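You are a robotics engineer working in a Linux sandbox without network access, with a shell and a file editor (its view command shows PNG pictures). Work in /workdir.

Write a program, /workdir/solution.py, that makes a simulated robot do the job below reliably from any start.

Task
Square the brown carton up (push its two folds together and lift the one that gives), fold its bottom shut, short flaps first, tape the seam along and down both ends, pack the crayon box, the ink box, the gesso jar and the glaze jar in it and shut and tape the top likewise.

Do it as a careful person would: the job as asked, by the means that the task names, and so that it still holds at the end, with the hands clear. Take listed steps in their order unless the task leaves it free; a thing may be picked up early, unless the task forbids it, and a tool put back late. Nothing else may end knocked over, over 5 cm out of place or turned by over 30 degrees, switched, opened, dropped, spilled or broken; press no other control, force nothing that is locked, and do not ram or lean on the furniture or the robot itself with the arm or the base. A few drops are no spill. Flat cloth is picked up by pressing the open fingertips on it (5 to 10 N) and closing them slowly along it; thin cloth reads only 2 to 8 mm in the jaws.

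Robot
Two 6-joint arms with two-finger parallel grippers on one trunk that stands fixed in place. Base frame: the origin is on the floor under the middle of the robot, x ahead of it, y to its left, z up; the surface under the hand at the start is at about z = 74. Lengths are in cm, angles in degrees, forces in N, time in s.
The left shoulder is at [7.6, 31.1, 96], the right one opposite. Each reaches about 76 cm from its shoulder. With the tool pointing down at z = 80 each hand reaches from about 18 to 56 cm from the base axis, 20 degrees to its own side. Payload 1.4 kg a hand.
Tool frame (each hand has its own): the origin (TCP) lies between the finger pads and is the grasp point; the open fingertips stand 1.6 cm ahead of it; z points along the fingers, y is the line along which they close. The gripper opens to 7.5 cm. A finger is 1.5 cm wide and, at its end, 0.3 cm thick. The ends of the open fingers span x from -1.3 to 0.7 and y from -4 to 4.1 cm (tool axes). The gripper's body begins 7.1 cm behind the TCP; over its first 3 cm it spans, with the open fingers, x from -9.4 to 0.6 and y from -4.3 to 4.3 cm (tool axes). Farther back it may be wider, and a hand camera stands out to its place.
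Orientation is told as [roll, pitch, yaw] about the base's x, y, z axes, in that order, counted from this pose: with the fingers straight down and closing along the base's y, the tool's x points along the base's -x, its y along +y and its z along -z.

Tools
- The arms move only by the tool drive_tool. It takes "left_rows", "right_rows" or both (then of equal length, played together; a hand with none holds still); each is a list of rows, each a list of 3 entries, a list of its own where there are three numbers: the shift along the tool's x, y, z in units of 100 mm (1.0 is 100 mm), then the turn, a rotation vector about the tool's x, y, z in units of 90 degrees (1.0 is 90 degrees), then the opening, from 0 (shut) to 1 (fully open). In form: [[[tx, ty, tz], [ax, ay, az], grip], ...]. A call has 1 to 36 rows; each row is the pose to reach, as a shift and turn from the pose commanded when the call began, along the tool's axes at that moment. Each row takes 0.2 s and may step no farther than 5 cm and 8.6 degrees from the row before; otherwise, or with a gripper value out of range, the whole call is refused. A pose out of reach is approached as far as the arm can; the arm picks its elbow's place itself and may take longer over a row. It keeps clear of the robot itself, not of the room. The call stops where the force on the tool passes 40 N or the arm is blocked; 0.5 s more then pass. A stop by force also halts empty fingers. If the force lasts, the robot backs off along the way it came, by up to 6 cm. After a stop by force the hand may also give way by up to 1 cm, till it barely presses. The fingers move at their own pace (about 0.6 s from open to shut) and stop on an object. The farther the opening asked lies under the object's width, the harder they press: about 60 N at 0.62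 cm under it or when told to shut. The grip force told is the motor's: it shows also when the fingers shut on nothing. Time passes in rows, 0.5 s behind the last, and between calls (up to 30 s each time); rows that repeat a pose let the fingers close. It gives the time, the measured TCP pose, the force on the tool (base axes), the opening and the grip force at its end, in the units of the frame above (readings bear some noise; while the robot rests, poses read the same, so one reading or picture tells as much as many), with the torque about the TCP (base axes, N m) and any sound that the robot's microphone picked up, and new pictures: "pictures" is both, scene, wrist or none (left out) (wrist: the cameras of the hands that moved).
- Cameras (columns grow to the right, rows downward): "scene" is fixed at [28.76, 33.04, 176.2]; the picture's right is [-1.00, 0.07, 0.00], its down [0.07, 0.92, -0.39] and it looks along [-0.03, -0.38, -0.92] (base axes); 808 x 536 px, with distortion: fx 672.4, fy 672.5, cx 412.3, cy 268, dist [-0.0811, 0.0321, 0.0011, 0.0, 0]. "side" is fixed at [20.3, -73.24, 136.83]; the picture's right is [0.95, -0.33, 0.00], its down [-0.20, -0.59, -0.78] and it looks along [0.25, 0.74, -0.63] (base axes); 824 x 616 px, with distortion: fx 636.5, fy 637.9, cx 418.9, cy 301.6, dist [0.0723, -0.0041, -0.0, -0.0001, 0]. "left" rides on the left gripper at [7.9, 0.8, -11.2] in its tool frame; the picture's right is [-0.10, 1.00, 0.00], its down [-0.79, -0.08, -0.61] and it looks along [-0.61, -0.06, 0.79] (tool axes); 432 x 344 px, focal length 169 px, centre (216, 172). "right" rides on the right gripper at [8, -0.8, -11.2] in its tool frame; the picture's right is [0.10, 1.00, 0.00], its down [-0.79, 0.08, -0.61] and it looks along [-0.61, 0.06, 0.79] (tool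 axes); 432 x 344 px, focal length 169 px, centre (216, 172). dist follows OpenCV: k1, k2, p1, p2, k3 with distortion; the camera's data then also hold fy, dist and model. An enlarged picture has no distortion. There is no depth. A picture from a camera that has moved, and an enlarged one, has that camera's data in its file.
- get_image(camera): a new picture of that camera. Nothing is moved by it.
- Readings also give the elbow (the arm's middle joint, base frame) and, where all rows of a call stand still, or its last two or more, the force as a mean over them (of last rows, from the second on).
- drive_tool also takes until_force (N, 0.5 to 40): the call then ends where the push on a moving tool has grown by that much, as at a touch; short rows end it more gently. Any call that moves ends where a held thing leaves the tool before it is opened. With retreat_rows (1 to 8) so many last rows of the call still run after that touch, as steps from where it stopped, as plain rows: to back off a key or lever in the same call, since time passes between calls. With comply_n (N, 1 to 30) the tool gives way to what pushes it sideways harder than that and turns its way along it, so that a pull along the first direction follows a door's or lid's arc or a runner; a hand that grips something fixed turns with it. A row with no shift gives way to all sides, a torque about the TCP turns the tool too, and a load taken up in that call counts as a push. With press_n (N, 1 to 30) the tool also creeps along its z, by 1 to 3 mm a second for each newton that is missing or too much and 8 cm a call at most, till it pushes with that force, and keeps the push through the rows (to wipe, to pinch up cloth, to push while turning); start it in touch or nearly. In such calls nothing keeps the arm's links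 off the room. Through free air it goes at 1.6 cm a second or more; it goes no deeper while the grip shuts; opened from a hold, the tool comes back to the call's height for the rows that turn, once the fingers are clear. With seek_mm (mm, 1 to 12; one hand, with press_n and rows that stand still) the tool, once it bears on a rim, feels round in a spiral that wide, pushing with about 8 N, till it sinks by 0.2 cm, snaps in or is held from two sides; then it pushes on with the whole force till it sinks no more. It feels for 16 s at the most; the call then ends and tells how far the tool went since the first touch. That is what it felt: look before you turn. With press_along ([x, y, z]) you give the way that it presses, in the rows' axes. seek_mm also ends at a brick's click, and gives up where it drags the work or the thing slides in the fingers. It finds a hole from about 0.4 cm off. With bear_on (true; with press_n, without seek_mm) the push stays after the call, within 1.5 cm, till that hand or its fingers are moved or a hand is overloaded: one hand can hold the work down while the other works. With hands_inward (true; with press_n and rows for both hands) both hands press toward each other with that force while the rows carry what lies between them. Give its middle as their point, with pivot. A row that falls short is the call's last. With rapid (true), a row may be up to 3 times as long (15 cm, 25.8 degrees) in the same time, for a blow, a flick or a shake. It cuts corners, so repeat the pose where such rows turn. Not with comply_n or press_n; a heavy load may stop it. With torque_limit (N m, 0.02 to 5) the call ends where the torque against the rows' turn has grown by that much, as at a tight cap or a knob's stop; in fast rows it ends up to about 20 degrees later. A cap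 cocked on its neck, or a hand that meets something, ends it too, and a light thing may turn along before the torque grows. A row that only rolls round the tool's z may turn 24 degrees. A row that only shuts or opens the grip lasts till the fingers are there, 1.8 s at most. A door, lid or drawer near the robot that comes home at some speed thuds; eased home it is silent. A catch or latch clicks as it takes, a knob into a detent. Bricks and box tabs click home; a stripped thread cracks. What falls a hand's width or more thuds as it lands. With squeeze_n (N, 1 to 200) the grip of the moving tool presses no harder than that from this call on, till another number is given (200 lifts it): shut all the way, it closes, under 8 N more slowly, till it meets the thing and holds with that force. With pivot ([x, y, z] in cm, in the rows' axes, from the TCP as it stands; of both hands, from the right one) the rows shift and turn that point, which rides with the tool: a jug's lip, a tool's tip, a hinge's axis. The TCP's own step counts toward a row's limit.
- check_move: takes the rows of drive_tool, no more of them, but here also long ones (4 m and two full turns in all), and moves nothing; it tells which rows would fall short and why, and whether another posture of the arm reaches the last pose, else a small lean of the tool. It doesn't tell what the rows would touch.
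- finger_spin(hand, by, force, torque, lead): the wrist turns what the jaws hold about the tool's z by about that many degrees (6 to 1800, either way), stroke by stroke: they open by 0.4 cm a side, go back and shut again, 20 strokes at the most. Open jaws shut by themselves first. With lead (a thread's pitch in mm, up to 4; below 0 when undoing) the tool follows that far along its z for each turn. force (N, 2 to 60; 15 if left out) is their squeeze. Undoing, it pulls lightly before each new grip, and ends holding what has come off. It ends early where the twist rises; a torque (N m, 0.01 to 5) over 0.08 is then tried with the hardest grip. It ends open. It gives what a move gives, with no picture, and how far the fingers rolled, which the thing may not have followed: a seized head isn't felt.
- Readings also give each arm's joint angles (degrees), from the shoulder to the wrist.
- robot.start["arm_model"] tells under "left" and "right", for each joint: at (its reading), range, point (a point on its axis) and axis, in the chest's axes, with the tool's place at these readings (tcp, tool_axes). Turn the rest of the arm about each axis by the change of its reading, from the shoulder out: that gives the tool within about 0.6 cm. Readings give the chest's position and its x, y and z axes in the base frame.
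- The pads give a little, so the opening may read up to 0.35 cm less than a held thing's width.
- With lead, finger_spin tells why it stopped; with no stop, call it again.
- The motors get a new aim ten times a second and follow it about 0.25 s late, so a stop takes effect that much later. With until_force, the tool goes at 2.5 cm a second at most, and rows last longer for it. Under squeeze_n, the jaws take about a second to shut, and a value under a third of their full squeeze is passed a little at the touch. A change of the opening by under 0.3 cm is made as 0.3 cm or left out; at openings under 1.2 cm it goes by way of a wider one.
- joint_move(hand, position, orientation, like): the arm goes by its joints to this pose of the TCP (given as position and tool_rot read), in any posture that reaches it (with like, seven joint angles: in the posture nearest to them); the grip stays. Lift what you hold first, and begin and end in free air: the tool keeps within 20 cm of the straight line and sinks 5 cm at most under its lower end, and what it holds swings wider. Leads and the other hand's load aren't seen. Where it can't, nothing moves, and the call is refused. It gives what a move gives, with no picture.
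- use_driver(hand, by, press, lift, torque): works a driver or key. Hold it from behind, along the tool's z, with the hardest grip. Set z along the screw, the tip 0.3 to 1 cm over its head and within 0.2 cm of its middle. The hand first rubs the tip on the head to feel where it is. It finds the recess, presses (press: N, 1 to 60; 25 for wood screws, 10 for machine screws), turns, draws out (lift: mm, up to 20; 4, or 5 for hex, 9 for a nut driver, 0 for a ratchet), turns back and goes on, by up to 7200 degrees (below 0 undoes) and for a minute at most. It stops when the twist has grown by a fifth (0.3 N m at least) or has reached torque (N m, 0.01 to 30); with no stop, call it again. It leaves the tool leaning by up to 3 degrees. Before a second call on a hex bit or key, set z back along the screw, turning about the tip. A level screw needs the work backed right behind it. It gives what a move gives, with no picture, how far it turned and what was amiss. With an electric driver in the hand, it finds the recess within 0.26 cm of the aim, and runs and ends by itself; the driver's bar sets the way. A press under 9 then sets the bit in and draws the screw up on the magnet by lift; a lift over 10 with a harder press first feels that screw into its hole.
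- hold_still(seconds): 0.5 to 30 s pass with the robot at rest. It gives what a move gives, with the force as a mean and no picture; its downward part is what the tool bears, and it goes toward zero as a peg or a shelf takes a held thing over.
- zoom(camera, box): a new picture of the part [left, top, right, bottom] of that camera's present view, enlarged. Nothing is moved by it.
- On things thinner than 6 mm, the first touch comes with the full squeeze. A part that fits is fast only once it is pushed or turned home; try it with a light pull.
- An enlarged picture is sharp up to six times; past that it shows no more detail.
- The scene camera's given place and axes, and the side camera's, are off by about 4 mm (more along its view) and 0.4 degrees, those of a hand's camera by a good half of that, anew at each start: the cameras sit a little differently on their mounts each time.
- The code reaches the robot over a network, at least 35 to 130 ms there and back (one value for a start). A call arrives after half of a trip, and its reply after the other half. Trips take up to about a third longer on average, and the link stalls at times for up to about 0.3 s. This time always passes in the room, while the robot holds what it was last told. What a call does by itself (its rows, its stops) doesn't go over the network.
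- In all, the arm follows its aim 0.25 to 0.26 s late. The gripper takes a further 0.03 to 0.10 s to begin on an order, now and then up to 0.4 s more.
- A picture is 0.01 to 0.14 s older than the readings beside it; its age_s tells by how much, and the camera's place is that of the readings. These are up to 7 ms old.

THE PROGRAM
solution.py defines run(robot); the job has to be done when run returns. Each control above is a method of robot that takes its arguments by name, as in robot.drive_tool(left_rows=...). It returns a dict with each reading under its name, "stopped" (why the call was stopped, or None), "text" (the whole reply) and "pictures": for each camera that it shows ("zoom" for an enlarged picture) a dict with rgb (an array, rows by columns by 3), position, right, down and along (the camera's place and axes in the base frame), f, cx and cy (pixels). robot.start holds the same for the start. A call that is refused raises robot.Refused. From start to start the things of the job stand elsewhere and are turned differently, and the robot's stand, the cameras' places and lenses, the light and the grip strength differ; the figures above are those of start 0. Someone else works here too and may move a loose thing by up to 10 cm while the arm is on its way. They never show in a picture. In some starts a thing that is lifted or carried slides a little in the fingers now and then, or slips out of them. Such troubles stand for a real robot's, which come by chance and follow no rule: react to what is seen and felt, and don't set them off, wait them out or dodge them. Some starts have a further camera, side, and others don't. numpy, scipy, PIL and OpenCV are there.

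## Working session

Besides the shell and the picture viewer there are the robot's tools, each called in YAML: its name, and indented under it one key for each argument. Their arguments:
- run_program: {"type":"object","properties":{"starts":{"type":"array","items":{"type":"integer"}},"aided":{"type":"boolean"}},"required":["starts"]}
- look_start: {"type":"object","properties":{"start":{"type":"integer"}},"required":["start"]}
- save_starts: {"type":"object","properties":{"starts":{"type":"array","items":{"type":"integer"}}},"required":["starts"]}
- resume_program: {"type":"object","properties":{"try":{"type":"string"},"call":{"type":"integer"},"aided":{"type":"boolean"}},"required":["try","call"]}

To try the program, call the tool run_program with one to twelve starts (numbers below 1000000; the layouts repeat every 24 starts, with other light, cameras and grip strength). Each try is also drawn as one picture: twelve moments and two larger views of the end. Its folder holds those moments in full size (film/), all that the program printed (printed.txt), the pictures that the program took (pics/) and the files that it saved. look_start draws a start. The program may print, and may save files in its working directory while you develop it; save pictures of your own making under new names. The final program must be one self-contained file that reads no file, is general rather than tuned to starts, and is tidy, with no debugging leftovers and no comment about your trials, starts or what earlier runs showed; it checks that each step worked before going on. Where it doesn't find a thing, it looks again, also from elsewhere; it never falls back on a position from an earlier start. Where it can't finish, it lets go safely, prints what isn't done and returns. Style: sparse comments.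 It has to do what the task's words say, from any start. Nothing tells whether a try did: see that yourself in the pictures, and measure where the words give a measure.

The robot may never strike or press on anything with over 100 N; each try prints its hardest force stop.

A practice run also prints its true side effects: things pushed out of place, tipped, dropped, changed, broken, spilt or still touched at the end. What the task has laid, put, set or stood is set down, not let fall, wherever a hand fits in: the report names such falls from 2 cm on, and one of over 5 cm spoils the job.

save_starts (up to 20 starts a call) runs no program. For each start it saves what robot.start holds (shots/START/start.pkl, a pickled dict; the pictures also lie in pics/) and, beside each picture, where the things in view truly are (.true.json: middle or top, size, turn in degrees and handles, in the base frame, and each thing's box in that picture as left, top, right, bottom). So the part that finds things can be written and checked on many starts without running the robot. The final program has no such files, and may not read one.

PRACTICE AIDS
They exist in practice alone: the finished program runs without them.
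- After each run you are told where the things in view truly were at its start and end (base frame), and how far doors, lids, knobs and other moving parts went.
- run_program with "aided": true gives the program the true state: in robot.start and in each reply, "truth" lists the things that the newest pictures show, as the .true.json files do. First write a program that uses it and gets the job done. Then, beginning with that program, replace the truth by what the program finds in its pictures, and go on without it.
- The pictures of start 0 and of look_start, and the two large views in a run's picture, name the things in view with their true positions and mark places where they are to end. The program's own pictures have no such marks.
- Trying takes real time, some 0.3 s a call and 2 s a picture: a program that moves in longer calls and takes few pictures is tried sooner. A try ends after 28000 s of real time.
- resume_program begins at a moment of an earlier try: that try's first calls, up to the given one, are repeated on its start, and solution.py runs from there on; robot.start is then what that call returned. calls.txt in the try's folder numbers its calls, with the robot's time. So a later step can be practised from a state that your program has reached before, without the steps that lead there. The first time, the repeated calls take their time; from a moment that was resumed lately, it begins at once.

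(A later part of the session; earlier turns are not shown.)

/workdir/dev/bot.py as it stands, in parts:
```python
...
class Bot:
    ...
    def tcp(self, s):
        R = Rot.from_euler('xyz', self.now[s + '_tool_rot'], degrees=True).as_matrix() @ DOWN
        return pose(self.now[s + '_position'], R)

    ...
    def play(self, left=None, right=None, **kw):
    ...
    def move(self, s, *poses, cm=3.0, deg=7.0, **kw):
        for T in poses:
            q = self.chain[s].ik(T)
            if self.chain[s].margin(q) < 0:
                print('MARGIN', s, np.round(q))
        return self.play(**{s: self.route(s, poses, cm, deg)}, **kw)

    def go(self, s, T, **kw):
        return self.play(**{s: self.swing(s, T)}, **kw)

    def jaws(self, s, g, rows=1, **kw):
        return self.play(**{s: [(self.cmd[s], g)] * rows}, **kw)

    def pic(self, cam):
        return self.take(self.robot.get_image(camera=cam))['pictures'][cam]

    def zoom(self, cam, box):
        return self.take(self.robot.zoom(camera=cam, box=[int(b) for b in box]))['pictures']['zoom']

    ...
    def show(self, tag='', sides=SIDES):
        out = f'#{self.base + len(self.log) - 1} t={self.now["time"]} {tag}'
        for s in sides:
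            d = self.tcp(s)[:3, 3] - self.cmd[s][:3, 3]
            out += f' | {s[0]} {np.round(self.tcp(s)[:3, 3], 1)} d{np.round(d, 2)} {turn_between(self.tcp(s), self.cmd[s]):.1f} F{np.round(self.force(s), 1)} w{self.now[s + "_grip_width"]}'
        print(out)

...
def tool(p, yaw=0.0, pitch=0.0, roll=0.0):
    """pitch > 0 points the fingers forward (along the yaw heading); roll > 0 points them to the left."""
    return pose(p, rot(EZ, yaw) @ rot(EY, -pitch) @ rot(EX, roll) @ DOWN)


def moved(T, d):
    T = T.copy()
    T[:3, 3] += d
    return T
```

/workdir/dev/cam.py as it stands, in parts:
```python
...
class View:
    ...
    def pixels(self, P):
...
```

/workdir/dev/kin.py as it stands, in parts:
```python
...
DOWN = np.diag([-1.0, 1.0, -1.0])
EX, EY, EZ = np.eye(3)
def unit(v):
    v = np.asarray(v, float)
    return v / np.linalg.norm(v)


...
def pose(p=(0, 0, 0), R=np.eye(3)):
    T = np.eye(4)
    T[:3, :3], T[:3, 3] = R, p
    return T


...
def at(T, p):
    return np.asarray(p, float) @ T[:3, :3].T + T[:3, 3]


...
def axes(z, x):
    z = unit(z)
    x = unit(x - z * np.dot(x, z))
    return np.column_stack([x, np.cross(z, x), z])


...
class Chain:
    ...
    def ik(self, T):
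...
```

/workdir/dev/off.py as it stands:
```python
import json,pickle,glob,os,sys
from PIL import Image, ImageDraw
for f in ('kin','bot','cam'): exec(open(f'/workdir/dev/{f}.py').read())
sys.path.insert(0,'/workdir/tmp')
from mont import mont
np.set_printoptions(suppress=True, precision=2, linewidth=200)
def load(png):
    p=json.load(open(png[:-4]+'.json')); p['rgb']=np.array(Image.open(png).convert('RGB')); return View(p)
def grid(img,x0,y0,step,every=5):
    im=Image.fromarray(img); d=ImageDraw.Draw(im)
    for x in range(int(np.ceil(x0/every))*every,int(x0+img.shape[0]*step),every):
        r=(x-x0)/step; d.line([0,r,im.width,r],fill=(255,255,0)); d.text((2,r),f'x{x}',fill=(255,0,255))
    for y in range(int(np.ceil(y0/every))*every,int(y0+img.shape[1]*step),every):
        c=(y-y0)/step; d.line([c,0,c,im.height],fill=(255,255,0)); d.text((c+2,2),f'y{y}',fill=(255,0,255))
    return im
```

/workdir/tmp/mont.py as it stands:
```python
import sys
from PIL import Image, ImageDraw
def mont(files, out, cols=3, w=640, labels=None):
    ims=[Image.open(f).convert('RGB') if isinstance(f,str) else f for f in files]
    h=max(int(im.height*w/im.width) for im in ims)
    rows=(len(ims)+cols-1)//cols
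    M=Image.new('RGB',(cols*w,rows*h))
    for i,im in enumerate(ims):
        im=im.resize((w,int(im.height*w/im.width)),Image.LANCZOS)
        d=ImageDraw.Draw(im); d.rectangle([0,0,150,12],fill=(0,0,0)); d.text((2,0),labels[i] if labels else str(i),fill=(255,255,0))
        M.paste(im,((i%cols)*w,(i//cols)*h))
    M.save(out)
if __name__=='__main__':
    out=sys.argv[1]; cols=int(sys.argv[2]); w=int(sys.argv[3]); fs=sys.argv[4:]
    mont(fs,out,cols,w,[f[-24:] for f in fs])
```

resume_program:
  try: "runs/010_start15"
  call: 36
  aided: true

```text
start 15: the program ran to its end; ended at 115 s after 17 calls; force stops 0; side effects: none; picture: runs/011_start15/film.png
truly, at the start (base frame, cm): brown carton middle [44.0, -3.5, 74.2], turned -90.0 degrees; crayon box middle [43.5, 17.5, 75.2], turned -87.0 degrees; brown carton inside top [39.5, -3.5, 82.3], turned -90.0 degrees; ink box middle [55.8, 24.6, 75.8], turned -10.0 degrees; gesso jar middle [31.4, 11.0, 76.0], turned -83.0 degrees; glaze jar middle [34.5, 22.0, 76.0], turned -90.0 degrees; brown carton left bottom flap middle [35.3, -0.5, 74.8], turned to 0.0 degrees (shut 90.0, open 0.0); brown carton front bottom flap middle [34.9, -3.5, 74.2], turned to 0.0 degrees (shut 90.0, open 0.0); brown carton back bottom flap middle [34.9, -19.5, 75.1], turned to 0.0 degrees (shut 90.0, open 0.0); brown carton left wall middle [44.0, -0.5, 74.8], turned to 2.0 degrees (shut 90.0, open 0.0); brown carton back wall middle [44.0, -19.5, 75.1], turned to 178.0 degrees (shut 90.0, open 0.0); brown carton left top flap middle [52.7, -0.5, 74.8], turned to 0.0 degrees (shut 90.0, open 0.0); brown carton front top flap middle [53.1, -3.5, 74.2], turned to 0.0 degrees (shut 90.0, open 0.0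); brown carton back top flap middle [53.1, -19.5, 75.1], turned to 0.0 degrees (shut 90.0, open 0.0); leaflet middle [69.1, -11.5, 87.3], turned -90.0 degrees
truly, at the end (base frame, cm): brown carton middle [45.5, -6.9, 74.2], turned -85.0 degrees; crayon box middle [43.5, 17.5, 75.2], turned -87.0 degrees; ink box middle [55.8, 24.6, 75.8], turned -10.0 degrees; gesso jar middle [31.4, 11.0, 76.0], turned -83.0 degrees; glaze jar middle [34.5, 22.0, 76.0], turned -90.0 degrees; brown carton right bottom flap middle [38.0, -21.9, 81.6], turned to -0.0 degrees (shut 90.0, open 0.0); red tape gun middle [46.3, -41.0, 76.9], turned 0.0 degrees; brown carton right wall middle [46.7, -21.2, 81.6], turned to 66.2 degrees (shut 90.0, open 0.0); brown carton back bottom flap middle [36.9, -14.0, 89.2], turned to 0.0 degrees (shut 90.0, open 0.0); brown carton back wall middle [46.0, -13.3, 89.2], turned to 113.8 degrees (shut 90.0, open 0.0); easel top rail middle [45.0, -54.5, 74.7], turned 0.0 degrees; brown carton right top flap middle [55.4, -20.5, 81.6], turned to -0.0 degrees (shut 90.0, open 0.0); brown carton left wall middle [44.8, 1.1, 81.8], turned to 66.2 degrees (shut 90.0, open 0.0); easel mast middle [45.4, -60.0, 74.6], turned -90.0 degrees; brown carton left top flap middle [53.5, 1.7, 81.7], turned to 1.4 degrees (shut 90.0, open 0.0); brown carton back top flap middle [55.1, -12.5, 89.2], turned to -0.3 degrees (shut 90.0, open 0.0)
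truly, parts that move: brown carton left bottom flap turns from 90 (shut) to 0 (open) degrees: 0 at the start, 0 to 0 on the way, 0 at the end; brown carton front bottom flap turns from 90 (shut) to 0 (open) degrees: 0 at the start, 0 to 0.5 on the way, 0.5 at the end; brown carton back bottom flap turns from 90 (shut) to 0 (open) degrees: 0 at the start, 0 to 0 on the way, 0 at the end; brown carton left wall turns from 90 (shut) to 0 (open) degrees: 2 at the start, 2 to 127.9 on the way, 66.2 at the end; brown carton back wall turns from 90 (shut) to 0 (open) degrees: 178 at the start, 52.1 to 178 on the way, 113.8 at the end; brown carton left top flap turns from 90 (shut) to 0 (open) degrees: 0 at the start, 0 to 3.3 on the way, 1.4 at the end; brown carton front top flap turns from 90 (shut) to 0 (open) degrees: 0 at the start, -0.2 to 1.2 on the way, -0 at the end; brown carton back top flap turns from 90 (shut) to 0 (open) degrees: 0 at the start, -0.3 to 0 on the way, -0.3 at the end
#38 t=89.8 out | r [ 43.7 -28.1  84.5] d[-0.13  1.51 -1.74] 3.4 F[ 1.   0.  -0.1] w0.0
   walls   66    66   114   bot LRFB    0    -0     0     0   top    1    -0    -0?   -0? ([45.5, -6.9, 74.2], -85.0, 0, True)
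#39 t=91.8 out | r [ 42.9 -31.1  85.9] d[-0.17  1.52 -1.9 ] 3.5 F[ 1.1 -1.1 -0.3] w0.0
   walls   66    66   114?  bot LRFB    0    -0     0     0   top    1    -0    -0    -0? ([45.5, -6.9, 74.2], -85.0, 0, True)
#40 t=93.7 out | r [ 42.2 -34.2  87.1] d[-0.25  1.45 -2.18] 3.4 F[ 0.2 -0.2  0.2] w0.0
   walls   66    66   114?  bot LRFB    0    -0     0     0   top    1    -0    -0    -0? ([45.5, -6.9, 74.2], -85.0, 0, True)
   walls   66    66   114   bot LRFB    0    -0     0     0   top    1    -0?   -0    -0? ([45.5, -6.9, 74.2], -85.0, 0, True)
   walls   66    66   114   bot LRFB    0    -0     0?    0   top    1    -0    -0?   -0? ([45.5, -6.9, 74.2], -85.0, 0, True)
   walls   66    66   114   bot LRFB    0    -0     0?    0   top    1    -0    -0?   -0? ([45.5, -6.9, 74.2], -85.0, 0, True)
```

```bash
cd /workdir; python3 tmp/mont.py tmp/m1.png 3 640 $(ls runs/011_start15/pics/*.png | tail -7 | sed -n '1,5p;7p')
```

```text
(no output)
```

View /workdir/tmp/m1.png

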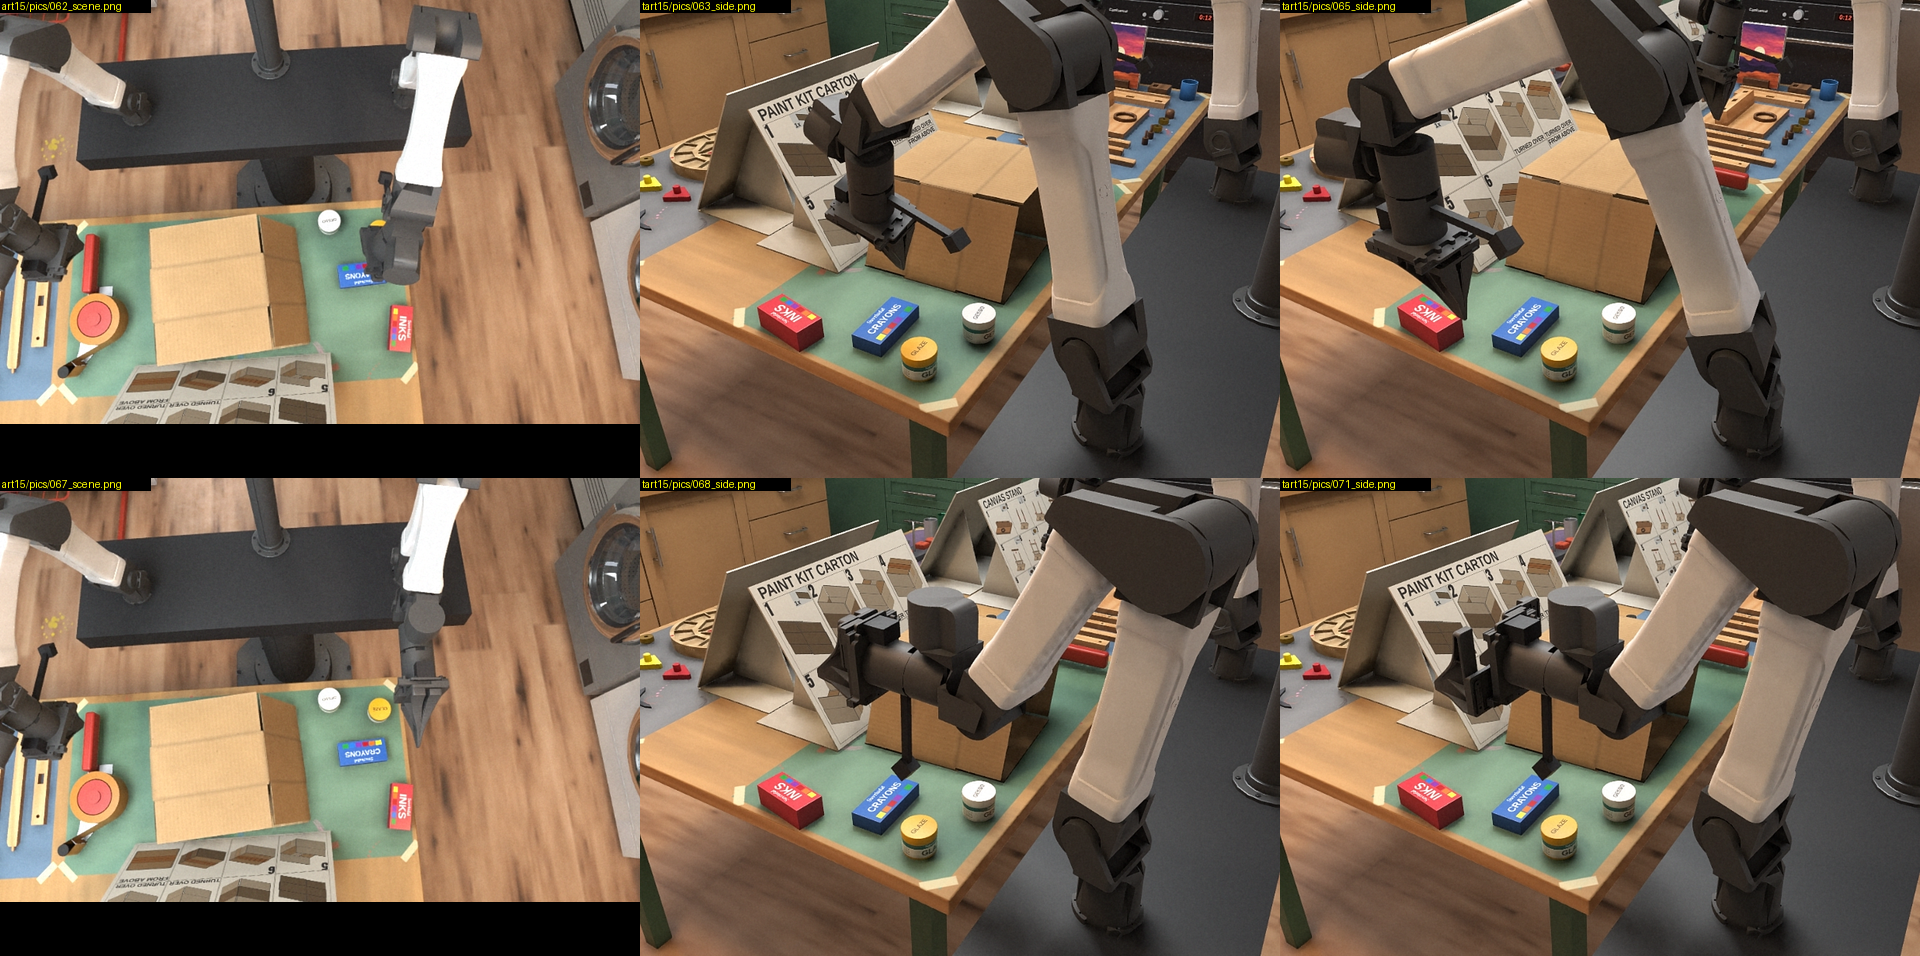

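```bash
cd /workdir; cat > dev/e3.py <<'E'
def main(b):
    cam=View(b.robot.start['pictures']['scene'])
    def snap(s,r=15,off=-6):
        c=cam.pixels(at(b.tcp(s),[-2,0,off])); k=r*cam.K[0,0]/np.linalg.norm(b.tcp(s)[:3,3]-cam.p)
        b.zoom('scene',[max(0,c[0]-k*1.5),max(0,c[1]-k),min(808,c[0]+k*1.5),min(536,c[1]+k)])
    p=np.array([48,33,108.]); n=unit(cam.p-p)
    z=unit(EX-n*(EX@n))
    for x in (-n, np.cross(n,z)*-1):
        T=pose(p,axes(z,x)); print(b.chain['left'].ik(T))
        b.go('left',T)
        for g in (1,0):
            b.jaws('left',g,4); snap('left'); print(len(b.log)-1, b.tcp('left').tolist())
    G=pose([37,-42.7,76.9]); H=tool([3.5,0,-0.5],pitch=20)
    b.go('right',moved(G@H,[-2,0,8])); b.jaws('right',0.7,2)
    b.move('right',G@H,cm=1.5); b.show('at handle',['right'])
    b.jaws('right',0,5,pictures='both'); b.show('shut',['right'])
    b.move('right',moved(G@H,[0,0,8]),cm=1); b.jaws('right',0,3,pictures='both'); b.show('lifted',['right'])
    print(b.truth['red tape gun'],b.now['right_torque'],b.now['right_grasp_force'])
    b.pic('side')
E
dev/mk.py dev/e3.py
```

```text
(no output)
```

run_program:
  starts: [15]
  aided: true

```text
start 15: the program ran to its end; ended at 24 s after 17 calls; force stops 0; side effects: none; picture: runs/012_start15/film.png
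truly, at the start (base frame, cm): brown carton middle [44.0, -3.5, 74.2], turned -90.0 degrees; crayon box middle [43.5, 17.5, 75.2], turned -87.0 degrees; brown carton inside top [39.5, -3.5, 82.3], turned -90.0 degrees; ink box middle [55.8, 24.6, 75.8], turned -10.0 degrees; gesso jar middle [31.4, 11.0, 76.0], turned -83.0 degrees; glaze jar middle [34.5, 22.0, 76.0], turned -90.0 degrees; brown carton left bottom flap middle [35.3, -0.5, 74.8], turned to 0.0 degrees (shut 90.0, open 0.0); brown carton front bottom flap middle [34.9, -3.5, 74.2], turned to 0.0 degrees (shut 90.0, open 0.0); brown carton back bottom flap middle [34.9, -19.5, 75.1], turned to 0.0 degrees (shut 90.0, open 0.0); brown carton left wall middle [44.0, -0.5, 74.8], turned to 2.0 degrees (shut 90.0, open 0.0); brown carton back wall middle [44.0, -19.5, 75.1], turned to 178.0 degrees (shut 90.0, open 0.0); brown carton left top flap middle [52.7, -0.5, 74.8], turned to 0.0 degrees (shut 90.0, open 0.0); brown carton front top flap middle [53.1, -3.5, 74.2], turned to 0.0 degrees (shut 90.0, open 0.0); brown carton back top flap middle [53.1, -19.5, 75.1], turned to 0.0 degrees (shut 90.0, open 0.0); leaflet middle [69.1, -11.5, 87.3], turned -90.0 degrees
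truly, at the end (base frame, cm): brown carton middle [44.0, -3.5, 74.2], turned -90.0 degrees; crayon box middle [43.5, 17.5, 75.2], turned -87.0 degrees; brown carton inside top [39.5, -3.5, 82.3], turned -90.0 degrees; ink box middle [55.8, 24.6, 75.8], turned -10.0 degrees; gesso jar middle [31.4, 11.0, 76.0], turned -83.0 degrees; glaze jar middle [34.5, 22.0, 76.0], turned -90.0 degrees; red tape gun middle [43.5, -42.2, 76.9], turned -3.0 degrees; easel top rail middle [45.0, -54.5, 74.7], turned 0.0 degrees; easel mast middle [45.4, -60.0, 74.6], turned -90.0 degrees; brown carton right wall middle [44.0, -22.5, 74.5], turned to 2.0 degrees (shut 90.0, open 0.0); brown carton right bottom flap middle [35.2, -22.5, 74.5], turned to -0.0 degrees (shut 90.0, open 0.0); easel upright middle [45.5, -65.0, 74.7], turned -90.0 degrees; brown carton back wall middle [44.0, -19.5, 75.1], turned to 178.0 degrees (shut 90.0, open 0.0); brown carton back bottom flap middle [34.9, -19.5, 75.1], turned to 0.0 degrees (shut 90.0, open 0.0); brown carton right top flap middle [52.7, -22.5, 74.5], turned to -0.0 degrees (shut 90.0, open 0.0); brown carton back top flap middle [53.1, -19.5, 75.1], turned to 0.0 degrees (shut 90.0, open 0.0)
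truly, parts that move: brown carton left bottom flap turns from 90 (shut) to 0 (open) degrees: 0 at the start, 0 to 0 on the way, 0 at the end; brown carton front bottom flap turns from 90 (shut) to 0 (open) degrees: 0 at the start, 0 to 0 on the way, 0 at the end; brown carton back bottom flap turns from 90 (shut) to 0 (open) degrees: 0 at the start, 0 to 0 on the way, 0 at the end; brown carton left wall turns from 90 (shut) to 0 (open) degrees: 2 at the start, 2 to 2 on the way, 2 at the end; brown carton back wall turns from 90 (shut) to 0 (open) degrees: 178 at the start, 178 to 178 on the way, 178 at the end; brown carton left top flap turns from 90 (shut) to 0 (open) degrees: 0 at the start, 0 to 0 on the way, 0 at the end; brown carton front top flap turns from 90 (shut) to 0 (open) degrees: 0 at the start, 0 to 0 on the way, 0 at the end; brown carton back top flap turns from 90 (shut) to 0 (open) degrees: 0 at the start, 0 to 0 on the way, 0 at the end
[ -1.88 -16.96 135.15 -21.36  90.54 -19.5 ]
3 [[-0.13305891532675745, 0.0002844353733747196, 0.9911080890339788, 48.03], [0.3309944489121168, 0.9425985390873652, 0.0441663774802625, 33.18], [-0.9342044743210295, 0.33392800602357886, -0.12551528572921228, 107.92], [0.0, 0.0, 0.0, 1.0]]
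5 [[-0.1312996478357683, -0.001830935473936035, 0.9913410362501358, 48.03], [0.32994144515191964, 0.9429070749098448, 0.04544107014609933, 33.15], [-0.9348256763960143, 0.3330508906462347, -0.12319926538126669, 107.92], [0.0, 0.0, 0.0, 1.0]]
[-14.18 -14.26 139.54 -28.3   78.32  69.02]
8 [[0.0032924615058357865, -0.12994461369236066, 0.9915157876048044, 48.01], [-0.9432169115123888, 0.32894302843740564, 0.04624220885142022, 33.05], [-0.33216113188370316, -0.9353667095929656, -0.1214829249358357, 107.97], [0.0, 0.0, 0.0, 1.0]]
10 [[-0.0016472425725598816, -0.1282233488069207, 0.9917439485132469, 48.0], [-0.943799514092541, 0.3279858834050471, 0.0408379417416489, 33.05], [-0.33051439271322297, -0.9359401867148079, -0.1215574066096336, 107.97], [0.0, 0.0, 0.0, 1.0]]
#13 t=19.5 at handle | r [ 40.5 -42.6  76.4] d[0.   0.07 0.04] 0.3 F[-1.8  0.2  0.9] w5.28
#14 t=21.4 shut | r [ 40.6 -42.7  76.4] d[0.08 0.03 0.03] 0.3 F[-0.5  0.1  2.1] w2.16
STOPPED 16 stopped in row 1 (right hand): the held thing left the tool; the commanded  []
#16 t=24.0 lifted | r [ 40.3 -42.7  84.3] d[0. 0. 0.] 0.0 F[ 0.5 -0.1 -0.4] w0.0
{'name': 'red tape gun', 'centre': [43.5, -42.2, 76.9], 'size': [30.7, 12.5, 5.8], 'yaw': -3.0, 'tilt': 0, 'foot_top_z': [74.0, 79.8], 'handles': [[34.1, -43.4, 76.9]]} [-0.03, 0.04, 0.02] 43.5
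```

```bash
cd /workdir; python3 - <<'E'
exec(open('dev/off.py').read())
L=pickle.load(open('runs/012_start15/log.pkl','rb'))
zs=sorted(glob.glob('runs/012_start15/pics/*zoom.png'))
ims=[]
for k,(f,i) in enumerate(zip(zs,(2,4,7,9))):
    v=load(f); r=L[i]
    T=pose(r['left_position'],Rot.from_euler('xyz',r['left_tool_rot'],degrees=True).as_matrix()@DOWN)
    st=0.04
    Z,A=np.meshgrid(np.arange(-22,4,st),np.arange(-12,12,st),indexing='ij')
    P=np.dstack([np.full_like(A,-2),A,Z]) if k<2 else np.dstack([A,0*A,Z])
    uv=v.pixels(at(T,P)).astype(np.float32)
    img=cv2.remap(v.rgb,uv[...,0],uv[...,1],cv2.INTER_LINEAR)
    img=(255*(img/255.)**0.55).astype(np.uint8)
    ims.append(grid(img,-22,-12,st,2))
mont(ims,'tmp/m1.png',4,480)
print([l for l in L[16]['text'].split('\n') if not l.startswith(('left_','chest'))])
E
python3 tmp/mont.py tmp/m2.png 3 640 runs/012_start15/film/1[01]*.png $(ls runs/012_start15/pics/*right.png | tail -2 | head -1)
```

```text
['time: 24.0', 'right_position: [40.3, -42.66, 84.3]', 'right_tool_rot: [-0.1, -19.2, 0.2]', 'right_contact_force: [-0.4, 0.0, 0.4]', 'right_mean force: [0.48, -0.09, -0.42]', 'right_torque: [-0.03, 0.04, 0.02]', 'right_grip_width: 0.0', 'right_grasp_force: 43.5', 'right_joint angles: [-21.0, 20.0, 0.0, 113.0, 29.0, 83.3, -20.1]', 'right_elbow: [16.3, -33.91, 120.8]', "right joints allow a turn about the tool's z of: [140.0, -100.0]", 'stopped in row 1 (right hand): the held thing left the tool; the commanded pose is now the measured one']
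```

View /workdir/tmp/m1.png

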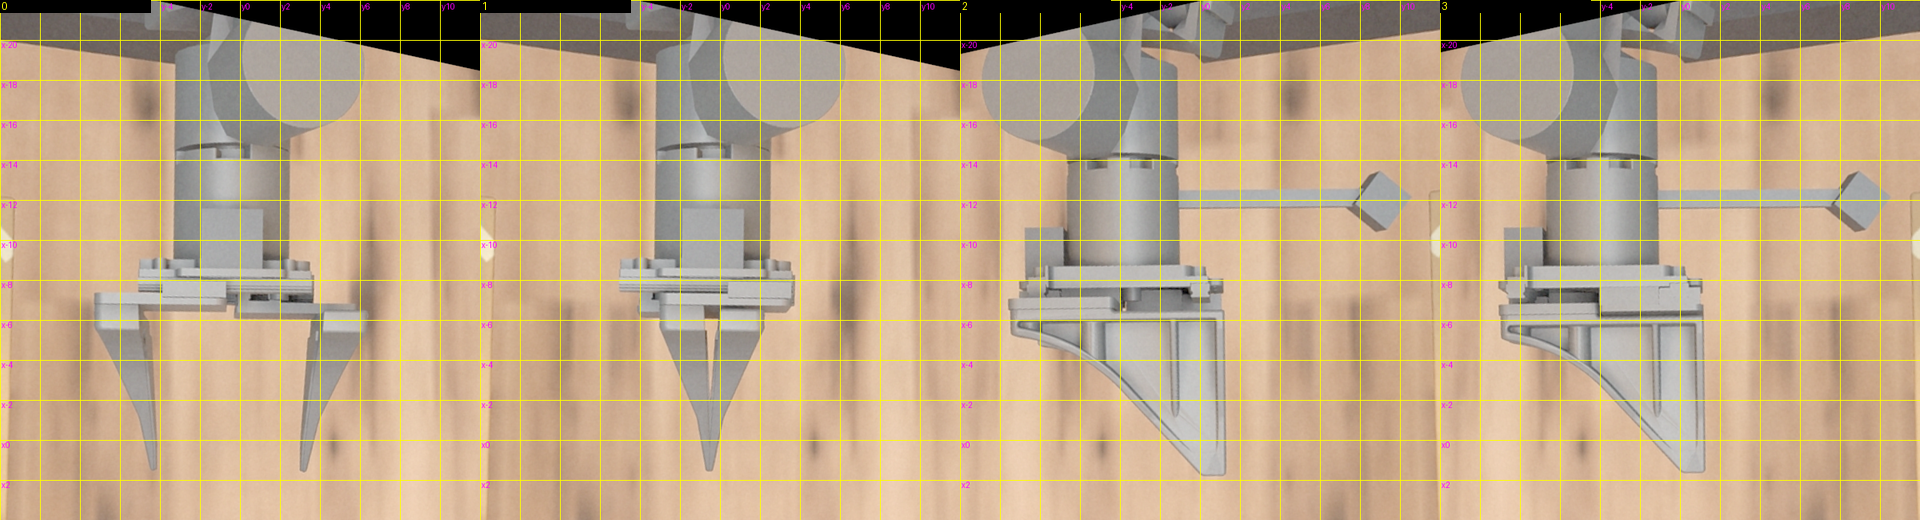

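View /workdir/tmp/m2.png

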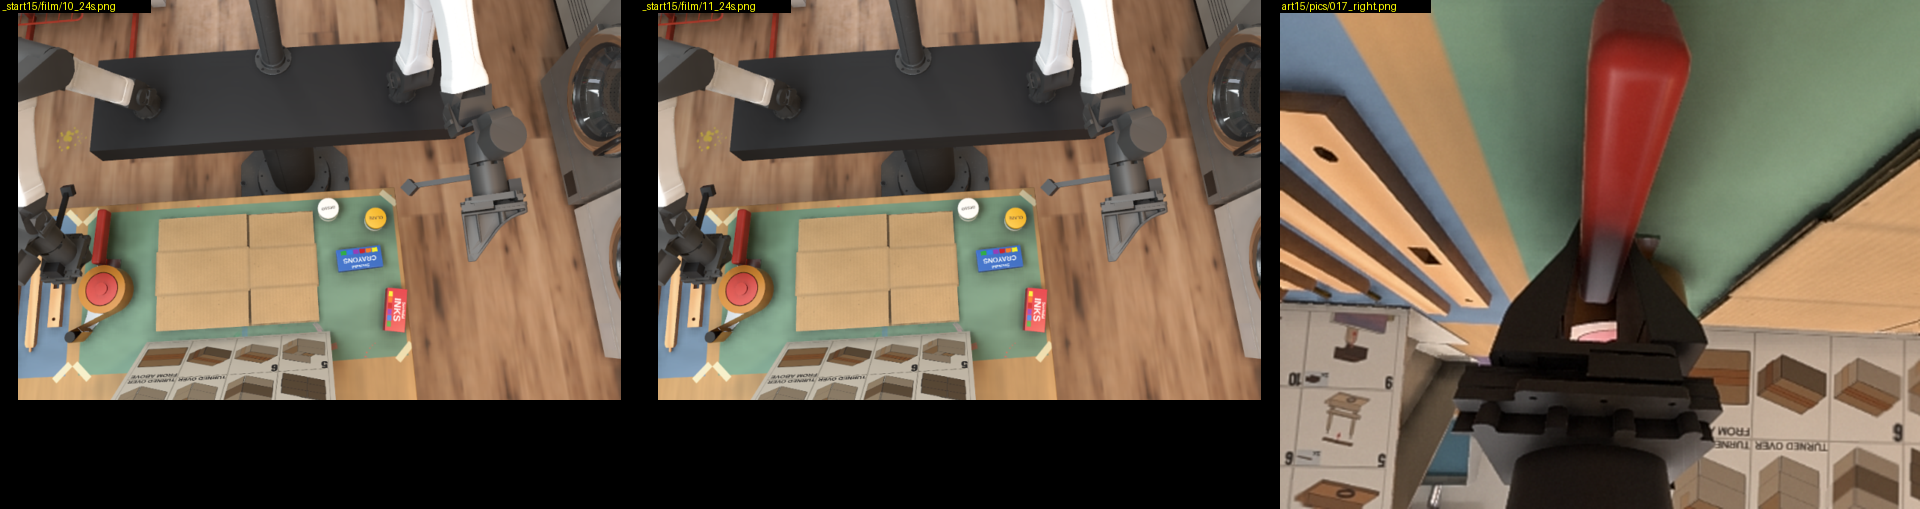

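```bash
cd /workdir; cat > dev/e3.py <<'E'
def main(b):
    G=pose([37,-42.7,76.9]); H=tool([3.5,0,-0.5],pitch=20)
    b.pic('right')
    for h in (0.3,0.6,1,1.5,2,3,4,5,6):
        T=moved(G@H,[0,0,h])
        r=b.play(right=[T,T,T]); b.show(f'h={h}',['right'])
        g=b.truth['red tape gun']; print('   ',g['centre'],g['tilt'],g['yaw'],g['handles'],g['foot_top_z'],b.now['right_torque'],b.now['right_grasp_force'])
        if r['stopped']: break
    b.pic('right'); b.zoom('scene',[30,250,230,480])
E
dev/mk.py dev/e3.py runs/012_start15 14
```

```text
(no output)
```

resume_program:
  try: "runs/012_start15"
  call: 14
  aided: true

```text
start 15: the program ran to its end; ended at 32 s after 12 calls; force stops 0; side effects: kit gun is still touched; picture: runs/013_start15/film.png
truly, at the start (base frame, cm): brown carton middle [44.0, -3.5, 74.2], turned -90.0 degrees; crayon box middle [43.5, 17.5, 75.2], turned -87.0 degrees; brown carton inside top [39.5, -3.5, 82.3], turned -90.0 degrees; ink box middle [55.8, 24.6, 75.8], turned -10.0 degrees; gesso jar middle [31.4, 11.0, 76.0], turned -83.0 degrees; glaze jar middle [34.5, 22.0, 76.0], turned -90.0 degrees; brown carton left bottom flap middle [35.3, -0.5, 74.8], turned to 0.0 degrees (shut 90.0, open 0.0); brown carton front bottom flap middle [34.9, -3.5, 74.2], turned to 0.0 degrees (shut 90.0, open 0.0); brown carton back bottom flap middle [34.9, -19.5, 75.1], turned to 0.0 degrees (shut 90.0, open 0.0); brown carton left wall middle [44.0, -0.5, 74.8], turned to 2.0 degrees (shut 90.0, open 0.0); brown carton back wall middle [44.0, -19.5, 75.1], turned to 178.0 degrees (shut 90.0, open 0.0); brown carton left top flap middle [52.7, -0.5, 74.8], turned to 0.0 degrees (shut 90.0, open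 0.0); brown carton front top flap middle [53.1, -3.5, 74.2], turned to 0.0 degrees (shut 90.0, open 0.0); brown carton back top flap middle [53.1, -19.5, 75.1], turned to 0.0 degrees (shut 90.0, open 0.0); leaflet middle [69.1, -11.5, 87.3], turned -90.0 degrees
truly, at the end (base frame, cm): brown carton middle [44.0, -3.5, 74.2], turned -90.0 degrees; crayon box middle [43.5, 17.5, 75.2], turned -87.0 degrees; brown carton inside top [39.5, -3.5, 82.3], turned -90.0 degrees; ink box middle [55.8, 24.6, 75.8], turned -10.0 degrees; gesso jar middle [31.4, 11.0, 76.0], turned -83.0 degrees; glaze jar middle [34.5, 22.0, 76.0], turned -90.0 degrees; red tape gun middle [45.2, -40.8, 82.0], turned -1.0 degrees; easel top rail middle [45.0, -54.5, 74.7], turned 0.0 degrees; easel mast middle [45.4, -60.0, 74.6], turned -90.0 degrees; brown carton right bottom flap middle [35.2, -22.5, 74.5], turned to -0.0 degrees (shut 90.0, open 0.0); brown carton right wall middle [44.0, -22.5, 74.5], turned to 2.0 degrees (shut 90.0, open 0.0); easel upright middle [45.5, -65.0, 74.7], turned -90.0 degrees; brown carton back bottom flap middle [34.9, -19.5, 75.1], turned to 0.0 degrees (shut 90.0, open 0.0); brown carton back wall middle [44.0, -19.5, 75.1], turned to 178.0 degrees (shut 90.0, open 0.0); brown carton right top flap middle [52.7, -22.5, 74.5], turned to -0.0 degrees (shut 90.0, open 0.0); brown carton back top flap middle [53.1, -19.5, 75.1], turned to 0.0 degrees (shut 90.0, open 0.0)
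truly, parts that move: brown carton left bottom flap turns from 90 (shut) to 0 (open) degrees: 0 at the start, 0 to 0 on the way, 0 at the end; brown carton front bottom flap turns from 90 (shut) to 0 (open) degrees: 0 at the start, 0 to 0 on the way, 0 at the end; brown carton back bottom flap turns from 90 (shut) to 0 (open) degrees: 0 at the start, 0 to 0 on the way, 0 at the end; brown carton left wall turns from 90 (shut) to 0 (open) degrees: 2 at the start, 2 to 2 on the way, 2 at the end; brown carton back wall turns from 90 (shut) to 0 (open) degrees: 178 at the start, 178 to 178 on the way, 178 at the end; brown carton left top flap turns from 90 (shut) to 0 (open) degrees: 0 at the start, 0 to 0 on the way, 0 at the end; brown carton front top flap turns from 90 (shut) to 0 (open) degrees: 0 at the start, 0 to 0 on the way, 0 at the end; brown carton back top flap turns from 90 (shut) to 0 (open) degrees: 0 at the start, 0 to 0 on the way, 0 at the end
#16 t=22.7 h=0.3 | r [ 40.5 -42.7  76.6] d[ 0.   -0.01 -0.12] 0.4 F[ 0.2 -0.1 -2.6] w2.16
    [46.3, -40.9, 77.0] 0 -1.0 [[36.9, -42.5, 77.0]] [74.0, 79.9] [-0.15, 0.01, 0.05] 59.2
#17 t=23.8 h=0.6 | r [ 40.2 -42.7  76.8] d[-0.25 -0.02 -0.2 ] 0.7 F[ 0.8 -0.2 -3.4] w2.16
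    [46.0, -40.8, 77.1] 1 -1.0 [[36.6, -42.4, 77.2]] [74.0, 80.2] [-0.11, 0.09, 0.02] 58.9
#18 t=25.0 h=1 | r [ 39.9 -42.6  77.1] d[-0.56  0.06 -0.29] 1.5 F[ 0.1 -0.4 -4. ] w2.16
    [45.7, -40.8, 77.3] 2 -1.0 [[36.3, -42.4, 77.6]] [74.0, 80.6] [-0.1, 0.22, 0.04] 59.1
#19 t=26.1 h=1.5 | r [ 39.6 -42.6  77.5] d[-0.91  0.12 -0.39] 2.3 F[ 0.6  0.1 -5. ] w2.16
    [45.3, -40.7, 77.6] 2 -1.0 [[36.0, -42.3, 78.0]] [74.0, 81.2] [-0.04, 0.34, -0.01] 58.8
#20 t=27.3 h=2 | r [ 39.6 -42.6  77.9] d[-0.92  0.07 -0.52] 2.4 F[ 0.1  0.  -4.9] w2.16
    [45.3, -40.7, 78.0] 3 -1.0 [[36.0, -42.3, 78.4]] [74.4, 81.6] [-0.09, 0.32, -0.04] 58.8
#21 t=28.4 h=3 | r [ 39.5 -42.6  78.9] d[-0.96  0.09 -0.48] 2.4 F[ 0.1 -0.1 -5. ] w2.16
    [45.3, -40.7, 79.0] 3 -1.0 [[35.9, -42.3, 79.4]] [75.4, 82.6] [-0.07, 0.3, -0.01] 58.7
#22 t=29.6 h=4 | r [ 39.5 -42.6  80. ] d[-1.01  0.1  -0.45] 2.4 F[ 0.5  0.5 -4.8] w2.16
    [45.2, -40.7, 80.0] 3 -1.0 [[35.9, -42.3, 80.4]] [76.4, 83.6] [-0.06, 0.31, -0.03] 58.5
#23 t=30.7 h=5 | r [ 39.5 -42.6  80.9] d[-0.99  0.14 -0.47] 2.4 F[-0.1  0.  -4.5] w2.16
    [45.2, -40.8, 81.0] 3 -1.0 [[35.9, -42.3, 81.4]] [77.4, 84.6] [-0.11, 0.36, 0.03] 58.5
#24 t=31.9 h=6 | r [ 39.5 -42.5  81.9] d[-0.98  0.16 -0.48] 2.4 F[ 0.4 -0.2 -4.7] w2.16
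    [45.2, -40.8, 82.0] 3 -1.0 [[35.9, -42.3, 82.4]] [78.4, 85.6] [-0.08, 0.29, 0.01] 58.6
```

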